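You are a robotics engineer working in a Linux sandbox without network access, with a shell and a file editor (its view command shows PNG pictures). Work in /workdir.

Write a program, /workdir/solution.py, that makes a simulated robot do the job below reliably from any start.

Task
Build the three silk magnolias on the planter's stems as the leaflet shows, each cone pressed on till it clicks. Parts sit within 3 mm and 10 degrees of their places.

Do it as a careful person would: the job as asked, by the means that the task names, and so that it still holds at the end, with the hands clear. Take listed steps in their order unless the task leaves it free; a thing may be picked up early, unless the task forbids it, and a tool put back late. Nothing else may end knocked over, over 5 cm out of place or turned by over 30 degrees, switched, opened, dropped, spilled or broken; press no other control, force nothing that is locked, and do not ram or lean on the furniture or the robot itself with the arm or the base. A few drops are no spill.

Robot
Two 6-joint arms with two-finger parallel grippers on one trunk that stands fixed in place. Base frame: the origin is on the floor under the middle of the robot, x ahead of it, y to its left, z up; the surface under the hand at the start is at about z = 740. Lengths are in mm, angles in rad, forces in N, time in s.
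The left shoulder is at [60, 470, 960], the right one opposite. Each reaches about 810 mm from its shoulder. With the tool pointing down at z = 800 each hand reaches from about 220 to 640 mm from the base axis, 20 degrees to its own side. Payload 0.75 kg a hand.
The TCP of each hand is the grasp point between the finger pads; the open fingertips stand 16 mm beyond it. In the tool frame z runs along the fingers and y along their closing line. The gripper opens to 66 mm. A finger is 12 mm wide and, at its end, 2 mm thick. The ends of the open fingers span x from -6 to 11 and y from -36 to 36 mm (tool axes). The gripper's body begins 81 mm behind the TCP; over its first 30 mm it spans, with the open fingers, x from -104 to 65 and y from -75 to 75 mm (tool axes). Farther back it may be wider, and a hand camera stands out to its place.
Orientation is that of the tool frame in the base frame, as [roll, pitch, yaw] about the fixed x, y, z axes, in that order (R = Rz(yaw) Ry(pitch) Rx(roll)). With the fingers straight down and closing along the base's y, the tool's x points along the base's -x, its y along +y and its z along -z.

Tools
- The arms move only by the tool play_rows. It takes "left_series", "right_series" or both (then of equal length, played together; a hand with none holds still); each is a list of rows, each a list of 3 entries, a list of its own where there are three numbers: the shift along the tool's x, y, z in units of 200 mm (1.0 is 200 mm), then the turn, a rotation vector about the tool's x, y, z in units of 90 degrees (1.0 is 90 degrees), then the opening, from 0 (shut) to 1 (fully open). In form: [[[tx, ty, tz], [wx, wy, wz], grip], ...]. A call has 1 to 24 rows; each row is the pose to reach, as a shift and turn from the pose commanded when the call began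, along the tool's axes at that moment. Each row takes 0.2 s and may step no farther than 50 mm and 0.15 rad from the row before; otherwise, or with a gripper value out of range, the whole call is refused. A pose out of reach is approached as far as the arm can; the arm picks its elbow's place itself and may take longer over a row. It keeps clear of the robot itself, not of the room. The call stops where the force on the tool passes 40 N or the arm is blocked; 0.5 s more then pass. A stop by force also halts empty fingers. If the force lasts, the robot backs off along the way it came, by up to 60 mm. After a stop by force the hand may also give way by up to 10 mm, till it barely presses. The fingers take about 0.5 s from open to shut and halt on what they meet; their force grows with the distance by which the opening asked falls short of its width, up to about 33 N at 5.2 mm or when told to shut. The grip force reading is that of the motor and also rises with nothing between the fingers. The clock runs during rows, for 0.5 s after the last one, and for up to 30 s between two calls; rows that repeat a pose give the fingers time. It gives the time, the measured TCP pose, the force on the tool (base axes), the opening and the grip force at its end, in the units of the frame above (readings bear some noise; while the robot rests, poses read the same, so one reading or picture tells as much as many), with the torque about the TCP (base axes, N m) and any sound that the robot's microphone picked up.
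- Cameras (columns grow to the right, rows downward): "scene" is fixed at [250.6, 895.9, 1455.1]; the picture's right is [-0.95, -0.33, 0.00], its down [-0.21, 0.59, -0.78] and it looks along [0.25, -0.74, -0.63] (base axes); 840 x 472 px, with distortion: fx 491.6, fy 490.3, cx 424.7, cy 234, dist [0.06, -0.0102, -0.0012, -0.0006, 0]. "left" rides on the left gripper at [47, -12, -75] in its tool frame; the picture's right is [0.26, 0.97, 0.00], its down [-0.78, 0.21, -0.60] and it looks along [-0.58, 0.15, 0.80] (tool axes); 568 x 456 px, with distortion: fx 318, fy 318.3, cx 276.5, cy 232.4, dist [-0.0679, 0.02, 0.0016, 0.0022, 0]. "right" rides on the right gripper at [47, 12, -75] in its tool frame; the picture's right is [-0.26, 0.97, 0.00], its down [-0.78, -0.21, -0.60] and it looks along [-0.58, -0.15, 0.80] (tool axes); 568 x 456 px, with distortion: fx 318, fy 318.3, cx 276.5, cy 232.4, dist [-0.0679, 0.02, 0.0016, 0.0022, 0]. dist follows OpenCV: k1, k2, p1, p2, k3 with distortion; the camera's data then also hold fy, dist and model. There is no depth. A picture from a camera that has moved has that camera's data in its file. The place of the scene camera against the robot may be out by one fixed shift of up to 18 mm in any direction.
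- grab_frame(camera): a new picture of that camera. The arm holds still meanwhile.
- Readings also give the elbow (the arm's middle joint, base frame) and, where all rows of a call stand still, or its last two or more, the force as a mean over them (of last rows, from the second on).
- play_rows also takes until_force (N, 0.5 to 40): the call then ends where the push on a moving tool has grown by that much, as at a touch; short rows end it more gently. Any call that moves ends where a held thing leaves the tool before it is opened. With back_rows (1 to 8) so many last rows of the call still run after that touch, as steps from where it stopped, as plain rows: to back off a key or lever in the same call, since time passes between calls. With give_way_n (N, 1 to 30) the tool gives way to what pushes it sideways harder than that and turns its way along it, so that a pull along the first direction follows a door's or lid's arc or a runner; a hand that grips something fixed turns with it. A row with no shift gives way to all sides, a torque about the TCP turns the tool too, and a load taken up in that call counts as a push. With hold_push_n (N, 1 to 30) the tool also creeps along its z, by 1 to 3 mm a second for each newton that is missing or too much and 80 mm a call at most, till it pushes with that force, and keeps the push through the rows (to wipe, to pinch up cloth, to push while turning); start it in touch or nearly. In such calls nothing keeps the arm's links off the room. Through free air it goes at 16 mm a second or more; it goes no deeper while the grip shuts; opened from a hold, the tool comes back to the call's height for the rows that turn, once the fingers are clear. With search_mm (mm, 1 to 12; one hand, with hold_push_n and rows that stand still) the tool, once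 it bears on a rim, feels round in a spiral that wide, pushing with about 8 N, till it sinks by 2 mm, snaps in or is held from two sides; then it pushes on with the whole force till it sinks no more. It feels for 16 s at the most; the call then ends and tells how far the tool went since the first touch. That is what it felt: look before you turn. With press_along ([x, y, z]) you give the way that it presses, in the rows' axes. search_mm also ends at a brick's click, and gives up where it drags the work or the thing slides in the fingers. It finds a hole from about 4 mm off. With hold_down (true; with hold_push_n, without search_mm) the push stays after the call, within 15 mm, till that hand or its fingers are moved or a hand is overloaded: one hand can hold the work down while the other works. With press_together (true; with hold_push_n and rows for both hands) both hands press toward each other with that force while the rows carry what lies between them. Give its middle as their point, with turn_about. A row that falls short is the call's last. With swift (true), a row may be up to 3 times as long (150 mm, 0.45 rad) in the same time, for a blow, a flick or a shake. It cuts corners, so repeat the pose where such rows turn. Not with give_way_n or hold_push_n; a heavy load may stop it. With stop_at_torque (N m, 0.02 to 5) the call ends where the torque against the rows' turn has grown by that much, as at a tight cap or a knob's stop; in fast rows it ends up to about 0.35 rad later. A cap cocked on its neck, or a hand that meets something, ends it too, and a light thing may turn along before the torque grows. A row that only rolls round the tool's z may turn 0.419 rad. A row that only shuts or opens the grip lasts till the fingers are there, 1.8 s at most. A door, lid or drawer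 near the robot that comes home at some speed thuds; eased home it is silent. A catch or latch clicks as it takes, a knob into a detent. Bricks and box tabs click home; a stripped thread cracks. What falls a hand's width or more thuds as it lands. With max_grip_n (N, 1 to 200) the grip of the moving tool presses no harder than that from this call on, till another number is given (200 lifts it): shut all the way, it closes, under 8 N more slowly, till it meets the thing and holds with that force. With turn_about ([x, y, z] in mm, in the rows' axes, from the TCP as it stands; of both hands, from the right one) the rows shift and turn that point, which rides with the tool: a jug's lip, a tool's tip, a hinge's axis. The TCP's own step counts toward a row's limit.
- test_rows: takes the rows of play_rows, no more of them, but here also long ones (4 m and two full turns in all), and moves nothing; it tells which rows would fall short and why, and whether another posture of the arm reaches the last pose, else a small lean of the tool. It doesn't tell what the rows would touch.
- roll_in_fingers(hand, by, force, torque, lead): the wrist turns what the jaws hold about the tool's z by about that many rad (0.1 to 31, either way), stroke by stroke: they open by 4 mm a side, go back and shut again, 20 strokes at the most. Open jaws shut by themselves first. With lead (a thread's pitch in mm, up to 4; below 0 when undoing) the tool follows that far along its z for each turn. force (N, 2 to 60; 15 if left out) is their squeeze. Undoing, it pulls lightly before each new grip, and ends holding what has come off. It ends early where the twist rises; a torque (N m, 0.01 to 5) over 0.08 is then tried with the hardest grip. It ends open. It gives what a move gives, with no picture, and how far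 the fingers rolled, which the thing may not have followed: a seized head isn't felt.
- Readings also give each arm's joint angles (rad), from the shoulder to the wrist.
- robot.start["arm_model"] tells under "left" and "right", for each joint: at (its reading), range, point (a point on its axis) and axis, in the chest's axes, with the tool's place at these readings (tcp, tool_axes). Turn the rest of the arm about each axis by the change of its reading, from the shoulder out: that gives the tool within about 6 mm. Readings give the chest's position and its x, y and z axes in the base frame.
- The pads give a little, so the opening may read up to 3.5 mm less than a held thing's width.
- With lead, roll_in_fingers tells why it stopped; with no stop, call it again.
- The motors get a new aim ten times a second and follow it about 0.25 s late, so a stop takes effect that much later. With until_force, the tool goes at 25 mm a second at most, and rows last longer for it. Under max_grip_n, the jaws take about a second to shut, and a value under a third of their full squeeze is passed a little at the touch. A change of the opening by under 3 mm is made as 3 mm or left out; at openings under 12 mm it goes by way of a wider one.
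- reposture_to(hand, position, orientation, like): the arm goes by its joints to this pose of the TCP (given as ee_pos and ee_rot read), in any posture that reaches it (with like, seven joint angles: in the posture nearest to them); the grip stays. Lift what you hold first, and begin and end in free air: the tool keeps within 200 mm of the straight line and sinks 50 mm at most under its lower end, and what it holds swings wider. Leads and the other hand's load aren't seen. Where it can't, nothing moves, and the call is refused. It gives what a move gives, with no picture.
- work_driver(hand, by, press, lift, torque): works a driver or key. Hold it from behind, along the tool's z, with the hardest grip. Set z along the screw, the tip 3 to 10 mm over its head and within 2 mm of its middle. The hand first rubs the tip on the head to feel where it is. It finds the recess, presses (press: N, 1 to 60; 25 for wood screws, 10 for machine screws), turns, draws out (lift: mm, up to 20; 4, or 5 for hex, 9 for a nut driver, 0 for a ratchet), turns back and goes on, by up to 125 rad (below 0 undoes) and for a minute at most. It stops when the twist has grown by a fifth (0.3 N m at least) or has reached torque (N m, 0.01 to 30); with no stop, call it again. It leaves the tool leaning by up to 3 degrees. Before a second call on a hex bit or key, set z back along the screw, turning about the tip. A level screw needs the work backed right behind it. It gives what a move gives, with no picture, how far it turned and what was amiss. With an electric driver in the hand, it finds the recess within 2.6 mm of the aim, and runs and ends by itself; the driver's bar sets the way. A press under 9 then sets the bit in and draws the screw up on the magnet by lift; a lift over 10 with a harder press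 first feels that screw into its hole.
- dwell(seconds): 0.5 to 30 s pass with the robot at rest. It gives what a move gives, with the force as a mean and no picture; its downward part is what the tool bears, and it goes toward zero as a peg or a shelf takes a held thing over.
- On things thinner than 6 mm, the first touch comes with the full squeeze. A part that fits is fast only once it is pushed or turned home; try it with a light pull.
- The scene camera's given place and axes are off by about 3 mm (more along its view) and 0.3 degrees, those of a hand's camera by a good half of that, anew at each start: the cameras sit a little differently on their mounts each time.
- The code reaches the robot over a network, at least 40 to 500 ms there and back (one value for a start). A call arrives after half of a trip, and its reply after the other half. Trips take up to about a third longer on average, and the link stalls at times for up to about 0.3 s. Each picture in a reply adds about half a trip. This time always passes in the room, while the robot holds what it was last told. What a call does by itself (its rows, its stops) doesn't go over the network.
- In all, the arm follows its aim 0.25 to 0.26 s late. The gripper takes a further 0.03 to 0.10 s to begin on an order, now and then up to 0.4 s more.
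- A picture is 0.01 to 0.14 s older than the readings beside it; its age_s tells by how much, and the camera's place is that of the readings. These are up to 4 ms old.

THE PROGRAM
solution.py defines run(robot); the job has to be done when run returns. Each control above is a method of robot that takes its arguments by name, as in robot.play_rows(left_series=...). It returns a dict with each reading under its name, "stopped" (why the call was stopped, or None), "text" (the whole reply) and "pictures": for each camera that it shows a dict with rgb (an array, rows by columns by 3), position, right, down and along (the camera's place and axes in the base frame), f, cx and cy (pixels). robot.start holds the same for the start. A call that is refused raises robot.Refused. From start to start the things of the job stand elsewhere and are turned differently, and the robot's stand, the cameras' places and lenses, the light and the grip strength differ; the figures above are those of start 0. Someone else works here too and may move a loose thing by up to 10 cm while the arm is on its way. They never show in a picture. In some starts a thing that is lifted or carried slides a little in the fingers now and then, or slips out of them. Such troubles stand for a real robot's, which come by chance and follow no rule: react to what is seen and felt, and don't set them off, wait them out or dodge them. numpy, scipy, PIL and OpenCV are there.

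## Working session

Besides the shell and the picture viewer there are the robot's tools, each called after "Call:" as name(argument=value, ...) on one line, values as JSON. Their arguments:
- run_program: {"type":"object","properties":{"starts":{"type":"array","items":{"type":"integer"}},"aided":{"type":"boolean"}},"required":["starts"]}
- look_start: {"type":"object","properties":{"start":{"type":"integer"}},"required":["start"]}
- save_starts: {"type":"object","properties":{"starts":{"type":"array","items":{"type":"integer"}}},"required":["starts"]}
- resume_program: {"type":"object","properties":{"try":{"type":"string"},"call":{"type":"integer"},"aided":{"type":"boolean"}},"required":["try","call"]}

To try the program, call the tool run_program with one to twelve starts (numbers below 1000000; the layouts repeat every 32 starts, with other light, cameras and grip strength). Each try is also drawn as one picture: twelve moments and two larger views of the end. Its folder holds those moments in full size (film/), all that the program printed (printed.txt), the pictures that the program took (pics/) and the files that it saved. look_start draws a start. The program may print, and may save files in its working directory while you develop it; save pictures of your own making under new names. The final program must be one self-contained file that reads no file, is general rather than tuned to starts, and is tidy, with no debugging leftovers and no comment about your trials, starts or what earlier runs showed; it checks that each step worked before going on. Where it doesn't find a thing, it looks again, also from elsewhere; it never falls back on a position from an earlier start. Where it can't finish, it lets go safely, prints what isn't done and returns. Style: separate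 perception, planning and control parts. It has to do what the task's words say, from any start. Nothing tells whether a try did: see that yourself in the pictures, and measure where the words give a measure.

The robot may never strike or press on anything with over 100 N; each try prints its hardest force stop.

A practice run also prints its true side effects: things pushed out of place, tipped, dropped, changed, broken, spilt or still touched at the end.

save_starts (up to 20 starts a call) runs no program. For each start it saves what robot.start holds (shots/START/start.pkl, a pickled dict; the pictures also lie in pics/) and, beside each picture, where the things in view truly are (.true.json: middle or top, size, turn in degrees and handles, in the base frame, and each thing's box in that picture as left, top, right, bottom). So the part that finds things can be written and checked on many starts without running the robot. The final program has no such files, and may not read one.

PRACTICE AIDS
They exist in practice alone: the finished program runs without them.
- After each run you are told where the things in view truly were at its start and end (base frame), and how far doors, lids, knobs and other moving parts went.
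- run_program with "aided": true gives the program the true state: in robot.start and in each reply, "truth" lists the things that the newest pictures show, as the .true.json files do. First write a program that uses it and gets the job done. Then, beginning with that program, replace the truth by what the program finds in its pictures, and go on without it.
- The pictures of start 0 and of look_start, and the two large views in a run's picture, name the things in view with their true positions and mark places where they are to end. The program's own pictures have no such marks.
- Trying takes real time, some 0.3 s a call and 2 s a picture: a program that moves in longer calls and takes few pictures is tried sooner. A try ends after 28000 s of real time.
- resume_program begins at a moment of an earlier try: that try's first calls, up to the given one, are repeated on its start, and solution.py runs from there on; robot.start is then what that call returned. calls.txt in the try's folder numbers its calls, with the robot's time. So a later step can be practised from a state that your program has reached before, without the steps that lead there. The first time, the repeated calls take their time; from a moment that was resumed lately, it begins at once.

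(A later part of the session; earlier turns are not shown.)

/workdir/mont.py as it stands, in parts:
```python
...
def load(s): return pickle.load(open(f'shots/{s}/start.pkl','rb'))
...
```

View /workdir/v/m.png

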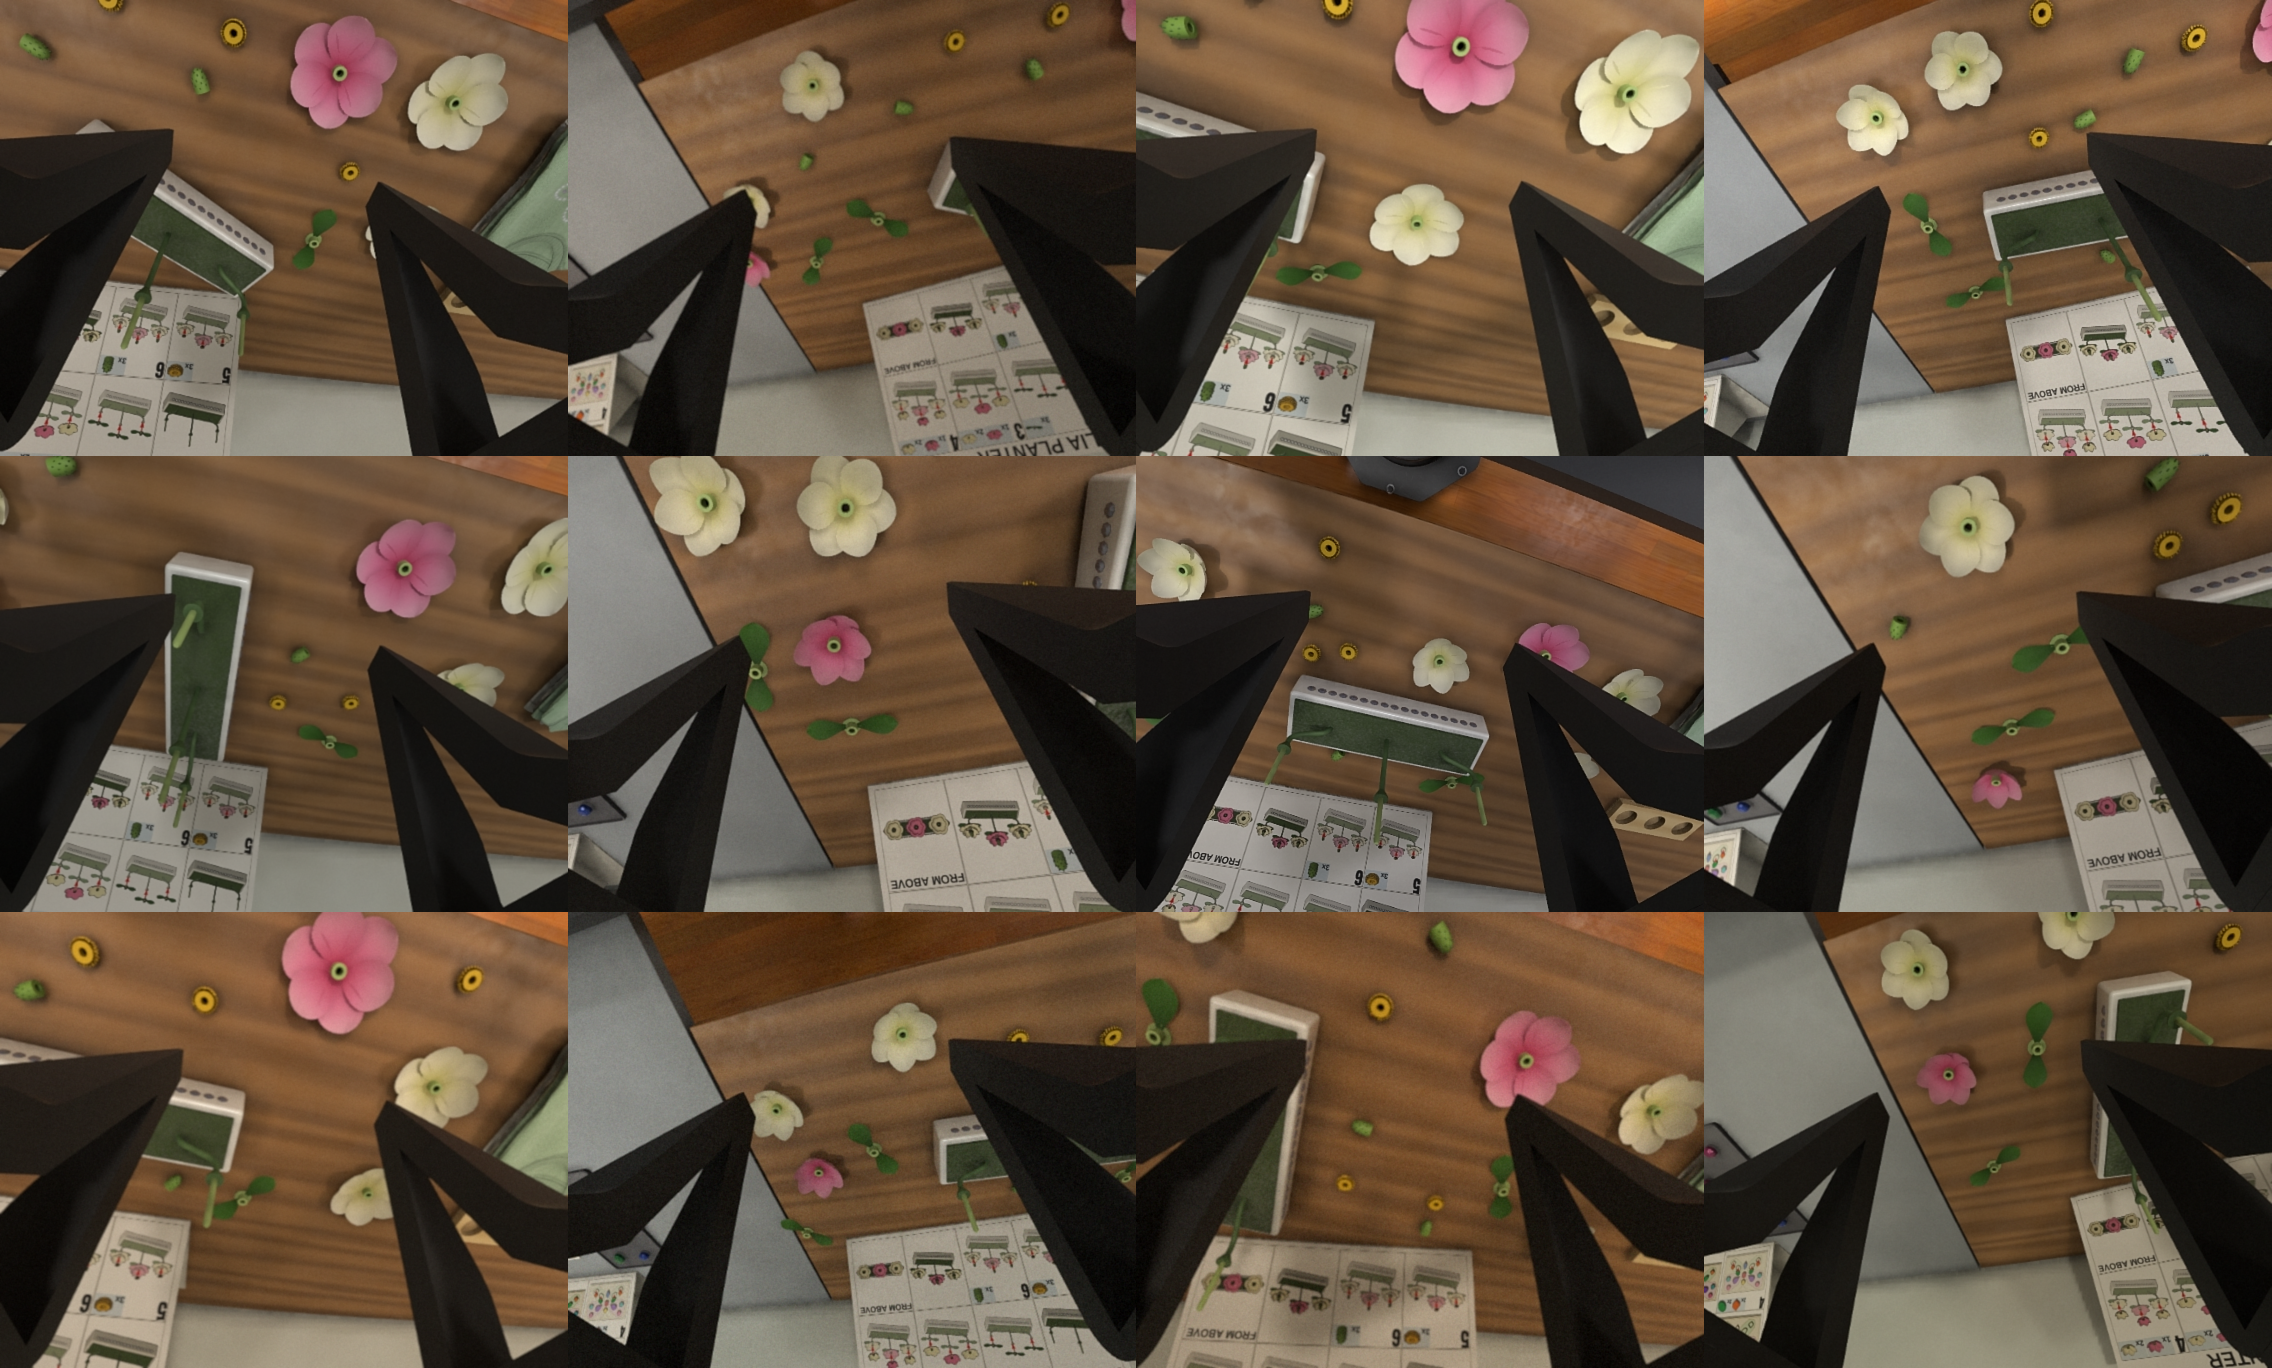

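```bash
cd /workdir; mkdir -p exp; cat > exp/base.py <<'E'
import numpy as np, pickle, time
from scipy.spatial.transform import Rotation as Rot
np.set_printoptions(precision=2, suppress=True, linewidth=200)
def unit(v): v=np.asarray(v,float); return v/np.linalg.norm(v)
def rpy(r): return Rot.from_euler('xyz',r).as_matrix()
def rv(v): return Rot.from_rotvec(v).as_matrix()
def logR(R): return Rot.from_matrix(R).as_rotvec()
DOWN=np.diag([-1.,1,-1])
def tool(yaw=0,pitch=0):
    # yaw about z (deg); pitch>0 tilts fingers forward (+x)
    return rv([0,0,np.radians(yaw)])@rv([0,-np.radians(pitch),0])@DOWN
class Arm:
    def __init__(s,robot,side,log):
        s.r=robot; s.side=side; s.log=log
        s.read(robot.start); s.cp=s.p.copy(); s.cR=s.R.copy(); s.grip=1.0
    def read(s,d):
        s.p=np.array(d[s.side+'_ee_pos'],float); s.R=rpy(d[s.side+'_ee_rot']); s.d=d
        s.q=np.array(d[s.side+'_joint angles']); s.F=np.array(d[s.side+'_wrist_force']); s.w=d[s.side+'_grip_width']
    def rows(s,p,R,grip,step=40,astep=0.13,hold=0):
        dp=s.cR.T@(np.asarray(p,float)-s.cp); w=logR(s.cR.T@R)
        n=int(max(1,np.ceil(np.linalg.norm(dp)/step),np.ceil(np.linalg.norm(w)/astep)))
        return dp,w,n
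    def go(s,p=None,R=None,grip=None,step=40,astep=0.13,hold=0,quiet=False,**kw):
        p=s.cp.copy() if p is None else np.asarray(p,float); R=s.cR.copy() if R is None else R
        if grip is not None: s.grip=grip
        while True:
            dp,w,n=s.rows(p,R,s.grip,step,astep)
            m=min(n,24-hold)
            rows=[[list(dp*(i+1)/n/200),list(w*(i+1)/n/(np.pi/2)),s.grip] for i in range(m)]
            rows+= [rows[-1]]*hold
            d=s.r.play_rows(**{s.side+'_series':rows},**kw)
            s.cp=s.cp+s.cR@dp*m/n; s.cR=s.cR@rv(w*m/n)
            s.read(d); s.log.append(('go',s.side,s.cp.copy(),s.cR.copy(),d))
            if m==n or d['stopped']: break
        if not quiet: print(s.side,'t',d['t'],'cmd',s.cp,'err',s.p-s.cp,'rot err',np.degrees(logR(s.R@s.cR.T)),'F',s.F,'w',s.w,'stop',d['stopped'],list(d['pictures']) if 'pictures' in d else None)
        return d
    def pic(s,cam=None):
        d=s.r.grab_frame(camera=cam or s.side); s.log.append(('pic',cam or s.side,None,None,d)); return d
E
cat > exp/e1.py <<'E'
def run(robot):
    log=[('start',None,None,None,robot.start)]
    L=Arm(robot,'left',log); Rr=Arm(robot,'right',log)
    print([a for a in dir(robot) if not a.startswith('_')])
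    d=L.go([340,150,1050],tool(0,0))
    print(d['text']); print(d.keys())
    d=L.pic(); print(d['text']); print(d.keys())
    # leaflet
    for p,R in [([560,200,1080],tool(-15,10)),([640,230,1040],tool(-15,15)),([660,120,1040],tool(-15,15)),([660,20,1040],tool(-15,15)),([690,20,980],tool(-15,0)),([450,250,1050],tool(0,0))]:
        L.go(p,R,grip=0); L.pic()
    L.go([450,250,900],tool(0,0),grip=1);
    for p,R in [([519,245,800],tool(0,0)),([369,283,810],tool(0,0)),([394,140,790],tool(0,0)),([437,128,790],tool(0,0)),([400,200,950],tool(0,0))]:
        L.go(p,R); L.pic()
    for p,R in [([399,-101,900],tool(0,0)),([399,-101,810],tool(0,0)),([394,-187,790],tool(0,0))]:
        Rr.go(p,R); Rr.pic()
    pickle.dump(log,open('log.pkl','wb'))
E
cat exp/base.py exp/e1.py > solution.py
```

```text
(no output)
```

Call:
run_program(starts=[0], aided=true)

```text
start 0: the program ran to its end; ended at 30 s after 31 calls; force stops 0; side effects: none; picture: runs/004_start0/film.png
truly, at the start (base frame, mm): stem planter middle [612.0, 124.0, 847.0], turned 97.0 degrees; leaf pair middle [519.0, 245.0, 746.0], turned 89.0 degrees; wide petal ring middle [421.0, 450.0, 751.0], turned -94.0 degrees; narrow petal ring middle [391.0, -268.0, 756.0], turned -82.0 degrees; stamen ring middle [437.0, 128.0, 745.0], turned -171.0 degrees; leaf pair middle [590.0, -90.0, 746.0], turned -35.0 degrees; wide petal ring middle [369.0, 283.0, 751.0], turned 62.0 degrees; narrow petal ring middle [495.0, -246.0, 756.0], turned -7.0 degrees; stamen ring middle [398.0, 0.0, 745.0], turned -30.0 degrees; leaf pair middle [714.0, -250.0, 746.0], turned -125.0 degrees; wide petal ring middle [588.0, 424.0, 751.0], turned -160.0 degrees; narrow petal ring middle [399.0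, -101.0, 756.0], turned -52.0 degrees; stamen ring middle [508.0, 130.0, 745.0], turned -80.0 degrees; flower cone middle [394.0, -187.0, 748.0], turned 179.0 degrees; flower cone middle [394.0, 140.0, 748.0], turned -50.0 degrees; flower cone middle [302.0, -269.0, 748.0], turned 89.0 degrees
truly, at the end (base frame, mm): stem planter middle [612.0, 124.0, 847.0], turned 97.0 degrees; leaf pair middle [519.0, 245.0, 746.0], turned 89.0 degrees; wide petal ring middle [421.0, 450.0, 751.0], turned -94.0 degrees; narrow petal ring middle [391.0, -268.0, 756.0], turned -82.0 degrees; stamen ring middle [437.0, 128.0, 745.0], turned -171.0 degrees; leaf pair middle [590.0, -90.0, 746.0], turned -35.0 degrees; wide petal ring middle [369.0, 283.0, 751.0], turned 62.0 degrees; narrow petal ring middle [495.0, -246.0, 756.0], turned -7.0 degrees; stamen ring middle [398.0, 0.0, 745.0], turned -30.0 degrees; leaf pair middle [714.0, -250.0, 746.0], turned -125.0 degrees; wide petal ring middle [588.0, 424.0, 751.0], turned -160.0 degrees; narrow petal ring middle [399.0, -101.0, 756.0], turned -52.0 degrees; stamen ring middle [508.0, 130.0, 745.0], turned -80.0 degrees; flower cone middle [394.0, -187.0, 748.0], turned 179.0 degrees; flower cone middle [394.0, 140.0, 748.0], turned -50.0 degrees; folded green t-shirt middle [420.0, 635.0, 771.0], turned -89.0 degrees
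 -2.094]
chest position: [-0.1, -0.0, 959.9]
chest axes: [[1.0, 0.0, 0.0], [0.0, 1.0, 0.0], [0.0, 0.0, 1.0]]
dict_keys(['stopped', 'text', 't', 'left_ee_pos', 'left_ee_rot', 'left_wrist_force', 'left_ft_torque', 'left_grip_width', 'left_finger_force', 'left_joint angles', 'left_elbow', 'right_ee_pos', 'right_ee_rot', 'right_wrist_force', 'right_ft_torque', 'right_grip_width', 'right_finger_force', 'right_joint angles', 'right_elbow', "left joints allow a turn about the tool's z of", 'chest position', 'chest axes', 'truth', 'pictures'])
taken
dict_keys(['stopped', 'text', 'taken', 'truth', 'pictures'])
left t 3.6 cmd [ 560.  200. 1080.] err [-27.6  -5.9  -4.2] rot err [-0.13  1.48  2.11] F [-5.4  3.9 -0.3] w 0.0 stop None []
left t 5.2 cmd [ 640.  230. 1040.] err [-83.  -21.8  20. ] rot err [0.64 5.08 2.29] F [-7.1  3.1 -1.1] w 0.0 stop None []
left t 6.5 cmd [ 660.  120. 1040.] err [-102.9   87.8   21.6] rot err [0.55 4.69 2.05] F [-6.   3.3 -0.3] w 0.0 stop None []
left t 7.9 cmd [ 660.   20. 1040.] err [-104.4  184.4   22.1] rot err [0.44 4.66 1.74] F [-2.5  0.9  2.4] w 0.0 stop None []
left t 9.3 cmd [690.  20. 980.] err [-134.1  184.3   80.6] rot err [-3.08 -9.8   1.84] F [-4.4  2.8 -0.4] w 0.0 stop None []
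left t 12.7 cmd [ 450.  250. 1050.] err [-147.5  176.9   24.4] rot err [-3.5  -9.75  2.01] F [ 6.  -1.9  2.3] w 0.0 stop None []
left t 14.6 cmd [450. 250. 900.] err [-123.7  169.9   30.2] rot err [ -3.58 -10.45   2.14] F [0.8 1.5 2.4] w 65.9 stop None []
left t 16.2 cmd [519. 245. 800.] err [-112.2  165.3   41.1] rot err [-3.39 -9.69  1.9 ] F [-6.8  0.6  1.9] w 65.9 stop None []
left t 18.2 cmd [369. 283. 810.] err [-106.6  160.3   13.7] rot err [-3.62 -9.87  1.88] F [ 6.3 -1.8 -3. ] w 65.9 stop None []
left t 20.1 cmd [394. 140. 790.] err [-101.6  164.1   26.5] rot err [ -3.35 -10.27   2.17] F [-4.1  3.3  1.2] w 65.9 stop None []
left t 21.6 cmd [437. 128. 790.] err [-102.3  164.4   34.8] rot err [ -3.32 -10.26   1.89] F [-4.7  2.7  1.7] w 65.9 stop None []
left t 23.8 cmd [400. 200. 950.] err [-132.6  171.3   15.6] rot err [-3.   -9.68  1.82] F [ 0.7 -1.2 -4.6] w 65.9 stop None []
right t 26.0 cmd [ 399. -101.  900.] err [-1.3 -2.6  2.2] rot err [-0.21  0.23  0.02] F [-8.  -8.1 -0.3] w 65.9 stop None []
right t 27.8 cmd [ 399. -101.  810.] err [1.8 0.7 5.9] rot err [ 0.38 -0.29  0.02] F [ 0.3 -0.6  3.6] w 65.9 stop None []
right t 29.6 cmd [ 394. -187.  790.] err [-0.9  0.2 -7.3] rot err [-0.61  0.8  -0.02] F [ 8.6  7.9 -4.5] w 65.9 stop None []
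```

```bash
cd /workdir; ls runs/004_start0 runs/004_start0/pics; head -40 runs/004_start0/printed.txt; cat runs/004_start0/calls.txt | cut -c1-200 | head -12; python3 -c "
import pickle
L=pickle.load(open('runs/004_start0/log.pkl','rb'))
for e in L[3:8]:
    print(e[0], e[4]['text'] if e[0]=='go' else '')
print(L[2][4]['truth'])
"
```

```text
runs/004_start0:
calls.txt
film
film.png
log.pkl
pics
printed.txt
solution.py

runs/004_start0/pics:
000_left.json
000_left.png
000_right.json
000_right.png
000_scene.json
000_scene.png
002_left.json
002_left.png
004_left.json
004_left.png
007_left.json
007_left.png
009_left.json
009_left.png
011_left.json
011_left.png
013_left.json
013_left.png
016_left.json
016_left.png
019_left.json
019_left.png
022_left.json
022_left.png
024_left.json
024_left.png
026_left.json
026_left.png
029_left.json
029_left.png
031_right.json
031_right.png
033_right.json
033_right.png
036_right.json
036_right.png
['Refused', 'start']
left t 1.1 cmd [ 340.  150. 1050.] err [ 1.4 -1.9 -5.4] rot err [0.21 0.34 0.09] F [ 7.6 -9.1  2. ] w 65.9 stop None []
t: 1.1
left_ee_pos: [341.4, 148.1, 1044.6]
left_ee_rot: [3.138, -0.006, -3.14]
left_wrist_force: [7.6, -9.1, 2.0]
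left_ft_torque: [-0.14, -0.2, 0.02]
left_grip_width: 65.9
left_finger_force: 0.1
left_joint angles: [0.852, 0.241, 0.0, 1.307, 0.002, 1.602, 0.853]
left_elbow: [145.0, 373.0, 1237.0]
right_ee_pos: [319.8, -150.5, 1053.3]
right_ee_rot: [-3.129, -0.009, -3.138]
right_wrist_force: [0.9, 1.4, 2.0]
right_ft_torque: [-0.01, 0.14, 0.03]
right_grip_width: 65.9
right_finger_force: 0.3
right_joint angles: [0.888, 0.188, 0.0, 1.351, 0.0, 1.618, 0.885]
right_elbow: [132.0, -381.1, 1243.9]
left joints allow a turn about the tool's z of: [3.84, -2.094]
chest position: [-0.1, -0.0, 959.9]
chest axes: [[1.0, 0.0, 0.0], [0.0, 1.0, 0.0], [0.0, 0.0, 1.0]]
dict_keys(['stopped', 'text', 't', 'left_ee_pos', 'left_ee_rot', 'left_wrist_force', 'left_ft_torque', 'left_grip_width', 'left_finger_force', 'left_joint angles', 'left_elbow', 'right_ee_pos', 'right_ee_rot', 'right_wrist_force', 'right_ft_torque', 'right_grip_width', 'right_finger_force', 'right_joint angles', 'right_elbow', "left joints allow a turn about the tool's z of", 'chest position', 'chest axes', 'truth', 'pictures'])
taken
dict_keys(['stopped', 'text', 'taken', 'truth', 'pictures'])
left t 3.6 cmd [ 560.  200. 1080.] err [-27.6  -5.9  -4.2] rot err [-0.13  1.48  2.11] F [-5.4  3.9 -0.3] w 0.0 stop None []
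left t 5.2 cmd [ 640.  230. 1040.] err [-83.  -21.8  20. ] rot err [0.64 5.08 2.29] F [-7.1  3.1 -1.1] w 0.0 stop None []
left t 6.5 cmd [ 660.  120. 1040.] err [-102.9   87.8   21.6] rot err [0.55 4.69 2.05] F [-6.   3.3 -0.3] w 0.0 stop None []
left t 7.9 cmd [ 660.   20. 1040.] err [-104.4  184.4   22.1] rot err [0.44 4.66 1.74] F [-2.5  0.9  2.4] w 0.0 stop None []
left t 9.3 cmd [690.  20. 980.] err [-134.1  184.3   80.6] rot err [-3.08 -9.8   1.84] F [-4.4  2.8 -0.4] w 0.0 stop None []
left t 12.7 cmd [ 450.  250. 1050.] err [-147.5  176.9   24.4] rot err [-3.5  -9.75  2.01] F [ 6.  -1.9  2.3] w 0.0 stop None []
left t 14.6 cmd [450. 250. 900.] err [-123.7  169.9   30.2] rot err [ -3.58 -10.45   2.14] F [0.8 1.5 2.4] w 65.9 stop None []
left t 16.2 cmd [519. 245. 800.] err [-112.2  165.3   41.1] rot err [-3.39 -9.69  1.9 ] F [-6.8  0.6  1.9] w 65.9 stop None []
left t 18.2 cmd [369. 283. 810.] err [-106.6  160.3   13.7] rot err [-3.62 -9.87  1.88] F [ 6.3 -1.8 -3. ] w 65.9 stop None []
left t 20.1 cmd [394. 140. 790.] err [-101.6  164.1   26.5] rot err [ -3.35 -10.27   2.17] F [-4.1  3.3  1.2] w 65.9 stop None []
left t 21.6 cmd [437. 128. 790.] err [-102.3  164.4   34.8] rot err [ -3.32 -10.26   1.89] F [-4.7  2.7  1.7] w 65.9 stop None []
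left t 23.8 cmd [400. 200. 950.] err [-132.6  171.3   15.6] rot err [-3.   -9.68  1.82] F [ 0.7 -1.2 -4.6] w 65.9 stop None []
right t 26.0 cmd [ 399. -101.  900.] err [-1.3 -2.6  2.2] rot err [-0.21  0.23  0.02] F [-8.  -8.1 -0.3] w 65.9 stop None []
right t 27.8 cmd [ 399. -101.  810.] err [1.8 0.7 5.9] rot err [ 0.38 -0.29  0.02] F [ 0.3 -0.6  3.6] w 65.9 stop None []
right t 29.6 cmd [ 394. -187.  790.] err [-0.9  0.2 -7.3] rot err [-0.61  0.8  -0.02] F [ 8.6  7.9 -4.5] w 65.9 stop None []
1 1.1 s play_rows
2 1.4 s grab_frame
3 3.6 s play_rows
4 3.9 s grab_frame
5 5.2 s play_rows
6 5.4 s grab_frame
7 6.5 s play_rows
8 6.8 s grab_frame
9 7.9 s play_rows
10 8.2 s grab_frame
11 9.3 s play_rows
12 9.6 s grab_frame
go t: 3.6
left_ee_pos: [532.4, 194.1, 1075.8]
left_ee_rot: [-3.133, 0.15, 2.918]
left_wrist_force: [-5.4, 3.9, -0.3]
left_ft_torque: [-0.2, -0.17, -0.03]
left_grip_width: 0.0
left_finger_force: 26.0
left_joint angles: [0.543, 0.805, 0.0, 0.25, -0.042, 1.944, 0.3]
left_elbow: [279.8, 337.1, 1125.1]
left hand out of reach, approached as far as the arm can: row 6 (row 6: the arm is stretched; short by 28.0 mm and 0.035 rad)
right_ee_pos: [319.8, -150.5, 1053.2]
right_ee_rot: [-3.129, -0.009, -3.138]
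right_wrist_force: [2.1, 1.8, 1.0]
right_ft_torque: [-0.06, 0.1, 0.02]
right_grip_width: 65.9
right_finger_force: 0.2
right_joint angles: [0.888, 0.188, 0.0, 1.351, 0.0, 1.618, 0.885]
right_elbow: [132.0, -381.1, 1243.9]
left joints allow a turn about the tool's z of: [3.316, -2.618]
chest position: [-0.1, -0.0, 959.9]
chest axes: [[1.0, 0.0, 0.0], [0.0, 1.0, 0.0], [0.0, 0.0, 1.0]]
pic 
go t: 5.2
left_ee_pos: [557.0, 208.2, 1060.0]
left_ee_rot: [-3.131, 0.173, 2.922]
left_wrist_force: [-7.1, 3.1, -1.1]
left_ft_torque: [-0.01, -0.13, 0.05]
left_grip_width: 0.0
left_finger_force: 25.5
left_joint angles: [0.499, 0.827, 0.0, 0.267, -0.04, 1.878, 0.262]
left_elbow: [289.0, 344.9, 1118.9]
left hand out of reach, approached as far as the arm can: row 2 (row 2: the arm is stretched; short by 32.0 mm and 0.035 rad)
right_ee_pos: [319.8, -150.6, 1053.1]
right_ee_rot: [-3.129, -0.009, -3.138]
right_wrist_force: [2.1, 1.2, 1.2]
right_ft_torque: [-0.03, 0.09, 0.02]
right_grip_width: 65.9
right_finger_force: 0.1
right_joint angles: [0.888, 0.188, 0.0, 1.351, 0.0, 1.618, 0.885]
right_elbow: [132.0, -381.1, 1243.9]
left joints allow a turn about the tool's z of: [3.316, -2.793]
chest position: [-0.1, -0.0, 959.9]
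chest axes: [[1.0, 0.0, 0.0], [0.0, 1.0, 0.0], [0.0, 0.0, 1.0]]
pic 
go t: 6.5
left_ee_pos: [557.1, 207.8, 1061.6]
left_ee_rot: [-3.131, 0.18, 2.918]
left_wrist_force: [-6.0, 3.3, -0.3]
left_ft_torque: [-0.06, 0.04, -0.05]
left_grip_width: 0.0
left_finger_force: 25.7
left_joint angles: [0.499, 0.824, 0.0, 0.267, -0.04, 1.874, 0.258]
left_elbow: [288.9, 344.9, 1120.0]
left hand out of reach, approached as far as the arm can: row 1 (row 1: the arm is stretched; short by 36.0 mm and 0.0 rad)
right_ee_pos: [319.8, -150.6, 1053.1]
right_ee_rot: [-3.129, -0.009, -3.138]
right_wrist_force: [1.1, 2.0, 1.1]
right_ft_torque: [-0.01, 0.07, -0.01]
right_grip_width: 65.9
right_finger_force: 0.1
right_joint angles: [0.888, 0.188, 0.0, 1.351, 0.0, 1.618, 0.885]
right_elbow: [132.0, -381.1, 1243.9]
left joints allow a turn about the tool's z of: [3.316, -2.793]
chest position: [-0.1, -0.0, 959.9]
chest axes: [[1.0, 0.0, 0.0], [0.0, 1.0, 0.0], [0.0, 0.0, 1.0]]
[{'name': 'stem planter', 'centre': [612.0, 124.0, 847.0], 'size': [280.0, 85.0, 214.0], 'yaw': 97.0, 'tilt': 0, 'foot_top_z': [740.0, 954.0]}, {'name': 'leaf pair', 'centre': [519.0, 245.0, 746.0], 'size': [118.0, 33.0, 12.0], 'yaw': 89.0, 'tilt': 0, 'foot_top_z': [740.0, 752.0]}, {'name': 'wide petal ring', 'centre': [421.0, 450.0, 751.0], 'size': [109.0, 103.0, 23.0], 'yaw': -94.0, 'tilt': 0, 'foot_top_z': [740.0, 763.0]}, {'name': 'narrow petal ring', 'centre': [391.0, -268.0, 756.0], 'size': [80.0, 75.0, 32.0], 'yaw': -82.0, 'tilt': 0, 'foot_top_z': [740.0, 772.0]}, {'name': 'stamen ring', 'centre': [437.0, 128.0, 745.0], 'size': [24.0, 24.0, 10.0], 'yaw': -171.0, 'tilt': 0, 'foot_top_z': [740.0, 750.0]}, {'name': 'leaf pair', 'centre': [590.0, -90.0, 746.0], 'size': [118.0, 33.0, 12.0], 'yaw': -35.0, 'tilt': 0, 'foot_top_z':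 [740.0, 752.0]}, {'name': 'wide petal ring', 'centre': [369.0, 283.0, 751.0], 'size': [109.0, 103.0, 23.0], 'yaw': 62.0, 'tilt': 0, 'foot_top_z': [740.0, 763.0]}, {'name': 'narrow petal ring', 'centre': [495.0, -246.0, 756.0], 'size': [80.0, 75.0, 32.0], 'yaw': -7.0, 'tilt': 0, 'foot_top_z': [740.0, 772.0]}, {'name': 'stamen ring', 'centre': [398.0, 0.0, 745.0], 'size': [24.0, 24.0, 10.0], 'yaw': -30.0, 'tilt': 0, 'foot_top_z': [740.0, 750.0]}, {'name': 'leaf pair', 'centre': [714.0, -250.0, 746.0], 'size': [118.0, 33.0, 12.0], 'yaw': -125.0, 'tilt': 0, 'foot_top_z': [740.0, 752.0]}, {'name': 'wide petal ring', 'centre': [588.0, 424.0, 751.0], 'size': [109.0, 103.0, 23.0], 'yaw': -160.0, 'tilt': 0, 'foot_top_z': [740.0, 763.0]}, {'name': 'narrow petal ring', 'centre': [399.0, -101.0, 756.0], 'size': [80.0, 75.0, 32.0], 'yaw': -52.0, 'tilt': 0, 'foot_top_z': [740.0, 772.0]}, {'name': 'stamen ring', 'centre': [508.0, 130.0, 745.0], 'size': [24.0, 24.0, 10.0], 'yaw': -80.0, 'tilt': 0, 'foot_top_z': [740.0, 750.0]}, {'name': 'flower cone', 'centre': [394.0, -187.0, 748.0], 'size': [16.0, 16.0, 24.0], 'yaw': 179.0, 'tilt': 92, 'foot_top_z': [739.0, 756.0]}, {'name': 'flower cone', 'centre': [394.0, 140.0, 748.0], 'size': [16.0, 16.0, 24.0], 'yaw': -50.0, 'tilt': 92, 'foot_top_z': [739.0, 756.0]}, {'name': 'flower cone', 'centre': [302.0, -269.0, 748.0], 'size': [16.0, 16.0, 24.0], 'yaw': 89.0, 'tilt': 92, 'foot_top_z': [739.0, 756.0]}]
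```

```bash
cd /workdir; cat > mm.py <<'E'
import cv2,numpy as np,sys
# usage: mm.py out cols scale files...  (file may have :x0,y0,x1,y1 crop)
out,cols,sc=sys.argv[1],int(sys.argv[2]),float(sys.argv[3])
ims=[]
for f in sys.argv[4:]:
    c=None
    if ':' in f: f,c=f.split(':'); c=[int(x) for x in c.split(',')]
    im=cv2.imread(f)
    if c: im=im[c[1]:c[3],c[0]:c[2]]
    im=cv2.resize(im,None,fx=sc,fy=sc,interpolation=cv2.INTER_CUBIC if sc>1 else cv2.INTER_AREA)
    cv2.putText(im,f.split('/')[-1][:-4],(3,14),0,0.5,(0,255,255),1)
    ims.append(im)
H=max(i.shape[0] for i in ims);W=max(i.shape[1] for i in ims)
ims=[cv2.copyMakeBorder(i,0,H-i.shape[0],0,W-i.shape[1],0) for i in ims]
while len(ims)%cols: ims.append(np.zeros_like(ims[0]))
cv2.imwrite(out,np.vstack([np.hstack(ims[i:i+cols]) for i in range(0,len(ims),cols)]))
E
P=runs/004_start0/pics; python3 mm.py v/m.png 2 1.4 $P/007_left.png $P/033_right.png $P/036_right.png $P/013_left.png
```

```text
(no output)
```

View /workdir/v/m.png

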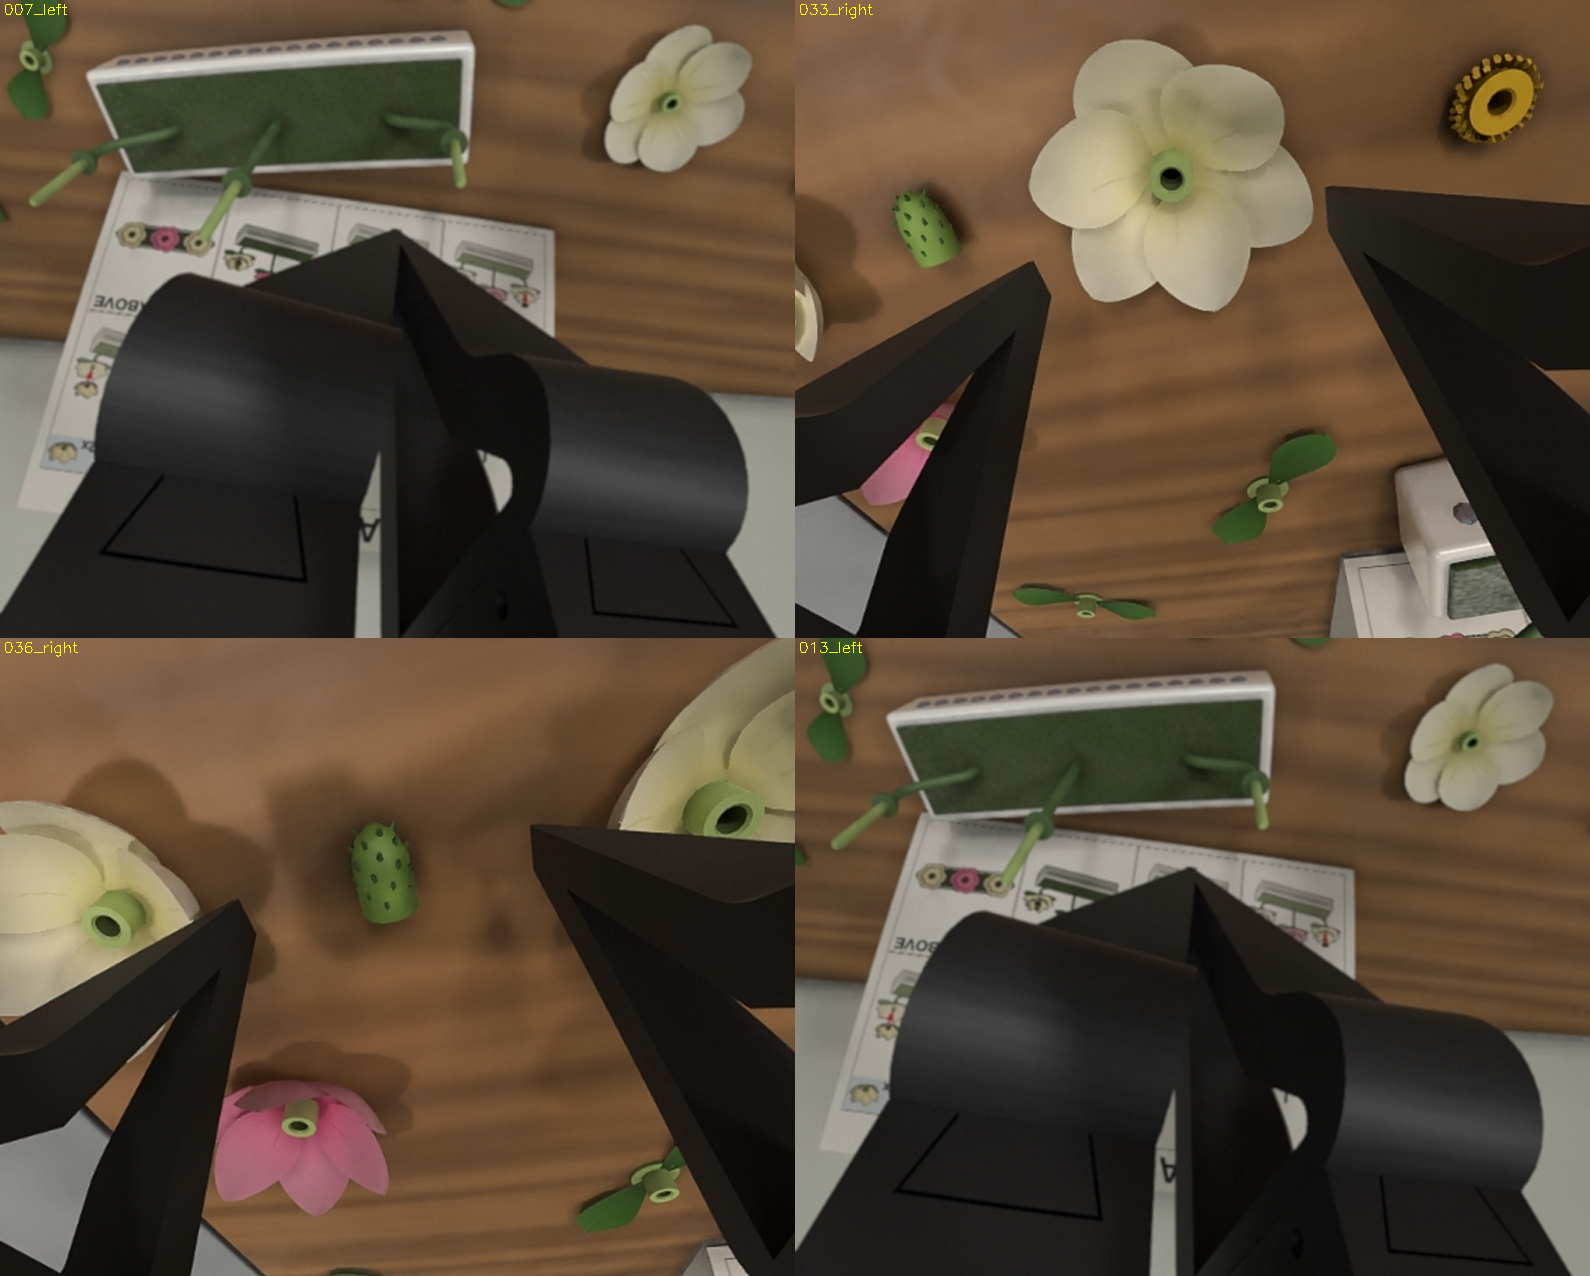

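```bash
cd /workdir; cat > kin_test.py <<'E'
import pickle,numpy as np
exec(open('exp/base.py').read())
L=pickle.load(open('runs/004_start0/log.pkl','rb'))
st=L[0][4]
def fk(m,q):
    R=np.eye(3);t=np.zeros(3)
    for a,p,q0,qq in zip(m['axis'],m['point'],m['at'],q):
        a=np.array(a);p=np.array(p)
        if np.linalg.norm(a)<.5: continue
        Rj=rv(unit(a)*(qq-q0)); t=t+R@(p-Rj@p); R=R@Rj
    return R@np.array(m['tcp'])+t+[0,0,960], R@np.array(m['tool_axes']).T
for side in ('left','right'):
    m=st['arm_model'][side]
    print(side,'zero pose'); 
    R=np.eye(3);t=np.zeros(3)
    for a,p,q0 in zip(m['axis'],m['point'],m['at']):
        a=np.array(a);p=np.array(p)
        if np.linalg.norm(a)<.5: continue
        print('  pt',R@p+t,'axis',R@a)
        Rj=rv(unit(a)*(0-q0)); t=t+R@(p-Rj@p); R=R@Rj
    print(fk(m,np.zeros(7)))
    for e in L:
        if e[0]=='go' and e[1]==side:
            d=e[4]; p,R=fk(m,d[side+'_joint angles'])
            print(p-d[side+'_ee_pos'],np.degrees(logR(R@rpy(d[side+'_ee_rot']).T)))
E
python3 kin_test.py
```

```text
left zero pose
  pt [ 60.  470.  -48.1] axis [ 0.  0. -1.]
  pt [ 60. 470.   0.] axis [-0.  1.  0.]
  pt [119.54 470.03 300.04] axis [-0.  1.  0.]
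  pt [119.61 469.98 500.04] axis [ 0.  0. -1.]
  pt [119.6  469.99 600.  ] axis [-0.  1.  0.]
  pt [119.56 470.   704.71] axis [-0.  0. -1.]
(array([ 119.48,  469.99, 1759.72]), array([[ 1.,  0., -0.],
       [-0.,  1., -0.],
       [ 0.,  0.,  1.]]))
[ 0.01 -0.23 -0.38] [0.08 0.02 0.01]
[-0.08  0.02 -0.39] [0.09 0.09 0.01]
[-0.39 -0.14  0.25] [ 0.03 -0.07 -0.01]
[-0.06  0.04  0.47] [-0.03 -0.04 -0.02]
[ 0.03 -0.3  -0.22] [ 0.04 -0.05  0.01]
[-0.11 -0.27 -0.44] [-0.    0.01 -0.02]
[-0.04  0.25  0.05] [ 0.06 -0.03 -0.07]
[-0.07 -0.29 -0.  ] [ 0.09 -0.    0.02]
[-0.13 -0.18  0.06] [-0.02 -0.01 -0.1 ]
[ 0.09  0.17 -0.03] [0.03 0.02 0.02]
[-0.36  0.06 -0.25] [ 0.    0.1  -0.08]
[-0.05  0.15  0.35] [ 0.01 -0.06 -0.03]
[ 0.27 -0.16 -0.  ] [ 0.02  0.01 -0.01]
right zero pose
  pt [  60. -470.  -48.] axis [0. 0. 1.]
  pt [  60. -470.    0.] axis [0. 1. 0.]
  pt [ 119.54 -469.97  299.99] axis [ 0.  1. -0.]
  pt [ 119.45 -469.96  500.  ] axis [-0. -0.  1.]
  pt [ 119.51 -469.96  600.  ] axis [0. 1. 0.]
  pt [ 119.56 -470.01  704.71] axis [0. 0. 1.]
(array([ 119.44, -470.  , 1759.72]), array([[ 1., -0., -0.],
       [ 0.,  1.,  0.],
       [ 0., -0.,  1.]]))
[-0.1   0.16  0.15] [0.05 0.02 0.01]
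[0.14 0.43 0.91] [ 0.09 -0.06 -0.02]
[ 0.27 -0.24 -0.14] [ 0.02  0.04 -0.09]
```

```bash
cd /workdir; cat >> exp/base.py <<'E'
import cv2
class Cam:
    def __init__(s,p):
        s.o=np.array(p['position'],float); M=np.array([p['right'],p['down'],p['along']],float).T
        U,_,V=np.linalg.svd(M); s.R=U@V
        s.K=np.array([[p['f'],0,p['cx']],[0,p.get('fy',p['f']),p['cy']],[0,0,1.]]); s.D=np.array(p['dist'],float); s.rgb=p.get('rgb')
    def ray(s,uv):
        uv=np.asarray(uv,float); n=cv2.undistortPointsIter(uv.reshape(-1,1,2),s.K,s.D,None,None,(3,30,1e-9)).reshape(-1,2)
        d=np.c_[n,np.ones(len(n))]@s.R.T; d/=np.linalg.norm(d,axis=1)[:,None]
        return d.reshape(uv.shape[:-1]+(3,))
    def proj(s,P):
        P=np.asarray(P,float); X=(P.reshape(-1,3)-s.o)@s.R
        return cv2.projectPoints(X,np.zeros(3),np.zeros(3),s.K,s.D)[0].reshape(P.shape[:-1]+(2,))
    def onz(s,uv,z):
        d=s.ray(uv); return s.o+d*((z-s.o[2])/d[...,2:3])
def tri(cams,uvs):
    A=np.zeros((3,3));b=np.zeros(3)
    for c,u in zip(cams,uvs):
        d=c.ray(u);M=np.eye(3)-np.outer(d,d);A+=M;b+=M@c.o
    return np.linalg.solve(A,b)
SH={'left':np.array([60,470,960.]),'right':np.array([60,-470,960.])}
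SG={'left':np.array([-1,1,1,-1,1,-1.]),'right':np.ones(6)}
def Rz(a): c,s=np.cos(a),np.sin(a); return np.array([[c,-s,0],[s,c,0],[0,0,1]])
def Ry(a): c,s=np.cos(a),np.sin(a); return np.array([[c,0,s],[0,1,0],[-s,0,c]])
LO=np.array([-3.054,-1.815,0.035,-3.054,-1.83,-3.054]);HI=np.array([3.054,1.2217,3.106,3.054,2.199,3.054])
def fk(side,q):
    q=np.asarray(q)*SG[side]
    R=Rz(q[0])@Ry(q[1]); p=SH[side]+R@[59.55,0,300]; R=R@Ry(q[2]); p=p+R@[0,0,300]
    R=R@Rz(q[3])@Ry(q[4])@Rz(q[5]); return p+R@[0,0,199.7],R
def ik(side,p,R):
    w=np.asarray(p)-R[:,2]*199.7-SH[side]; q0=np.arctan2(w[1],w[0]); r=np.hypot(w[0],w[1]); D=np.linalg.norm(w)
    a=np.hypot(59.55,300); off=np.arctan2(59.55,300); c=(D*D-a*a-9e4)/(2*a*300)
    if abs(c)>1: return None
    e=np.arccos(c); q1=np.arctan2(r,w[2])-np.arctan2(300*np.sin(e),a+300*np.cos(e))-off; q2=e+off
    M=(Rz(q0)@Ry(q1+q2)).T@R
    q4=np.arccos(np.clip(M[2,2],-1,1)); q3=np.arctan2(M[1,2],M[0,2]); q5=np.arctan2(M[2,1],-M[2,0])
    return np.array([q0,q1,q2,q3,q4,q5])*SG[side]
def q6(q): return np.delete(np.array(q,float),2)
E
cat > t.py <<'E'
exec(open('exp/base.py').read())
L=pickle.load(open('runs/004_start0/log.pkl','rb'))
for e in L:
    if e[0]=='go':
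        d=e[4];s=e[1]; q=ik(s,d[s+'_ee_pos'],rpy(d[s+'_ee_rot'])); print((q-q6(d[s+'_joint angles']))*1000, (ik(s,e[2],e[3])-q)*1000 if s=='right' else '')
c=Cam(L[0][4]['pictures']['scene'])
print(c.onz([[284,310],[207,284],[381,198]],740))
E
python3 t.py
```

```text
[-0.58 -1.68  1.26  0.16 -1.34  0.06] 
[ -0.26  -9.15  17.08   0.57 -10.82   0.99] 
[ -0.98  14.04 -26.86   0.88  12.85   0.05] 
[ 0.05 -0.73  3.33 -0.32 -2.43  1.15] 
[-0.88  0.72 -2.13  1.09  1.13  0.16] 
[ -0.47   7.04 -15.37  -0.44   7.51   0.24] 
[ 0.33  0.19  0.23  0.75 -0.84  2.54] 
[-2.54 -0.37  0.49  2.44 -0.97 -3.28] 
[-0.27  0.23 -0.1  -1.01 -0.69  3.08] 
[ 0.45 -0.97  0.92  1.23 -1.12 -0.09] 
[ 0.5  -0.75 -0.05 -4.46 -0.83  6.53] 
[ 0.06  1.38 -0.47  0.2  -0.79  1.35] 
[-0.21 -1.68  1.33 -0.05 -0.6   0.86] 
[-0.06  0.1   0.34 -1.48 -0.5   1.38] [ 1.81  8.34 -6.84 -0.52 -6.86  2.36]
[-0.27  1.2   1.16 -1.09 -1.01  0.89] [ 2.01  9.55  4.19 -0.91 -5.5   2.86]
[ 1.15 -0.69  0.76 -1.7  -0.96  1.64] [ -1.22 -22.93  12.03  -1.3   -6.63  -0.72]
[[719.91 369.45 740.  ]
 [904.77 357.25 740.  ]
 [692.28 -42.69 740.  ]]
```

```bash
cd /workdir; python3 mm.py v/m.png 1 1.5 shots/27/pics/000_scene.png
```

```text
(no output)
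```

View /workdir/v/m.png

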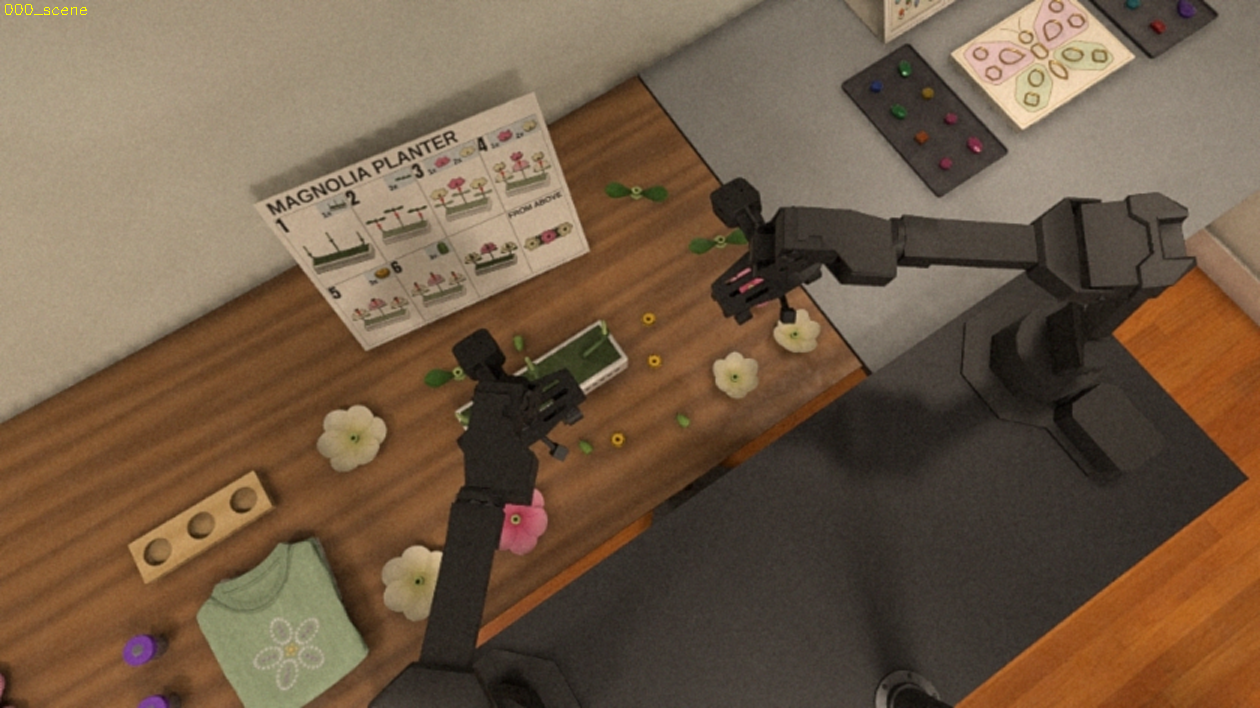

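```bash
cd /workdir; cat > t.py <<'E'
exec(open('exp/base.py').read())
d=pickle.load(open('shots/27/start.pkl','rb'))
c=Cam(d['pictures']['scene'])
print(c.onz(np.array([[367,350],[589,251],[548,235]])/1.5,740))
for z in (940,960,980): print(c.onz(np.array([[253,205],[534,93]])/1.5,z))
for s,p,R in [('right',[660,-5,830],tool(35,35)),('right',[640,-10,850],tool(35,35)),('left',[700,250,950],tool(-20,40)),('left',[730,230,930],tool(-20,45)),('left',[720,130,960],tool(-25,55)),('right',[690,20,950],tool(35,65))]:
    print(s,p,ik(s,p,R))
E
python3 t.py
```

```text
[[687.67 403.68 740.  ]
 [634.41  -9.75 740.  ]
 [701.43  34.84 740.  ]]
[[882.53 398.95 940.  ]
 [823.   -45.41 940.  ]]
[[866.91 394.53 960.  ]
 [808.68 -40.1  960.  ]]
[[851.29 390.1  980.  ]
 [794.36 -34.8  980.  ]]
right [660, -5, 830] None
right [640, -10, 850] None
left [700, 250, 950] [ 0.33  0.76  0.92  0.02  0.76 -0.03]
left [730, 230, 930] [ 0.34  0.9   0.77  0.01  0.69 -0.01]
left [720, 130, 960] [ 0.49  0.95  0.65 -0.08  0.58  0.09]
right [690, 20, 950] None
```

```bash
cd /workdir; cat > exp/e2.py <<'E'
def run(robot):
    log=[('start',None,None,None,robot.start)]
    L=Arm(robot,'left',log); Rr=Arm(robot,'right',log)
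    L.go([380,330,1080],tool(-20,30))
    Rr.go([450,-150,1000],tool(35,30))
    for p,R in [([630,-20,850],tool(35,50)),([655,-5,830],tool(30,55))]:
        print(ik('right',p,R)); Rr.go(p,R); Rr.pic()
    Rr.go([500,-150,900],tool(35,45))
    Rr.go([380,-80,940],tool(50,50)); Rr.pic()
    Rr.go([420,5,935],tool(50,55)); Rr.pic()
    Rr.go([350,-150,1000],tool(40,30))
    for p,R in [([600,330,1060],tool(-15,45)),([730,270,930],tool(-15,40)),([720,150,950],tool(-25,50)),([680,120,870],tool(-30,50))]:
        print(ik('left',p,R))
        if p[2]<900: continue
        L.go(p,R); L.pic()
    L.go([600,330,1060],tool(-15,45))
    L.go([330,400,1000],tool(-25,50))
    L.go([400,330,935],tool(-25,55)); L.pic()
    L.go([425,320,935],tool(-25,55)); L.pic()
    pickle.dump(log,open('log.pkl','wb'))
E
cat exp/base.py exp/e2.py > solution.py
```

```text
(no output)
```

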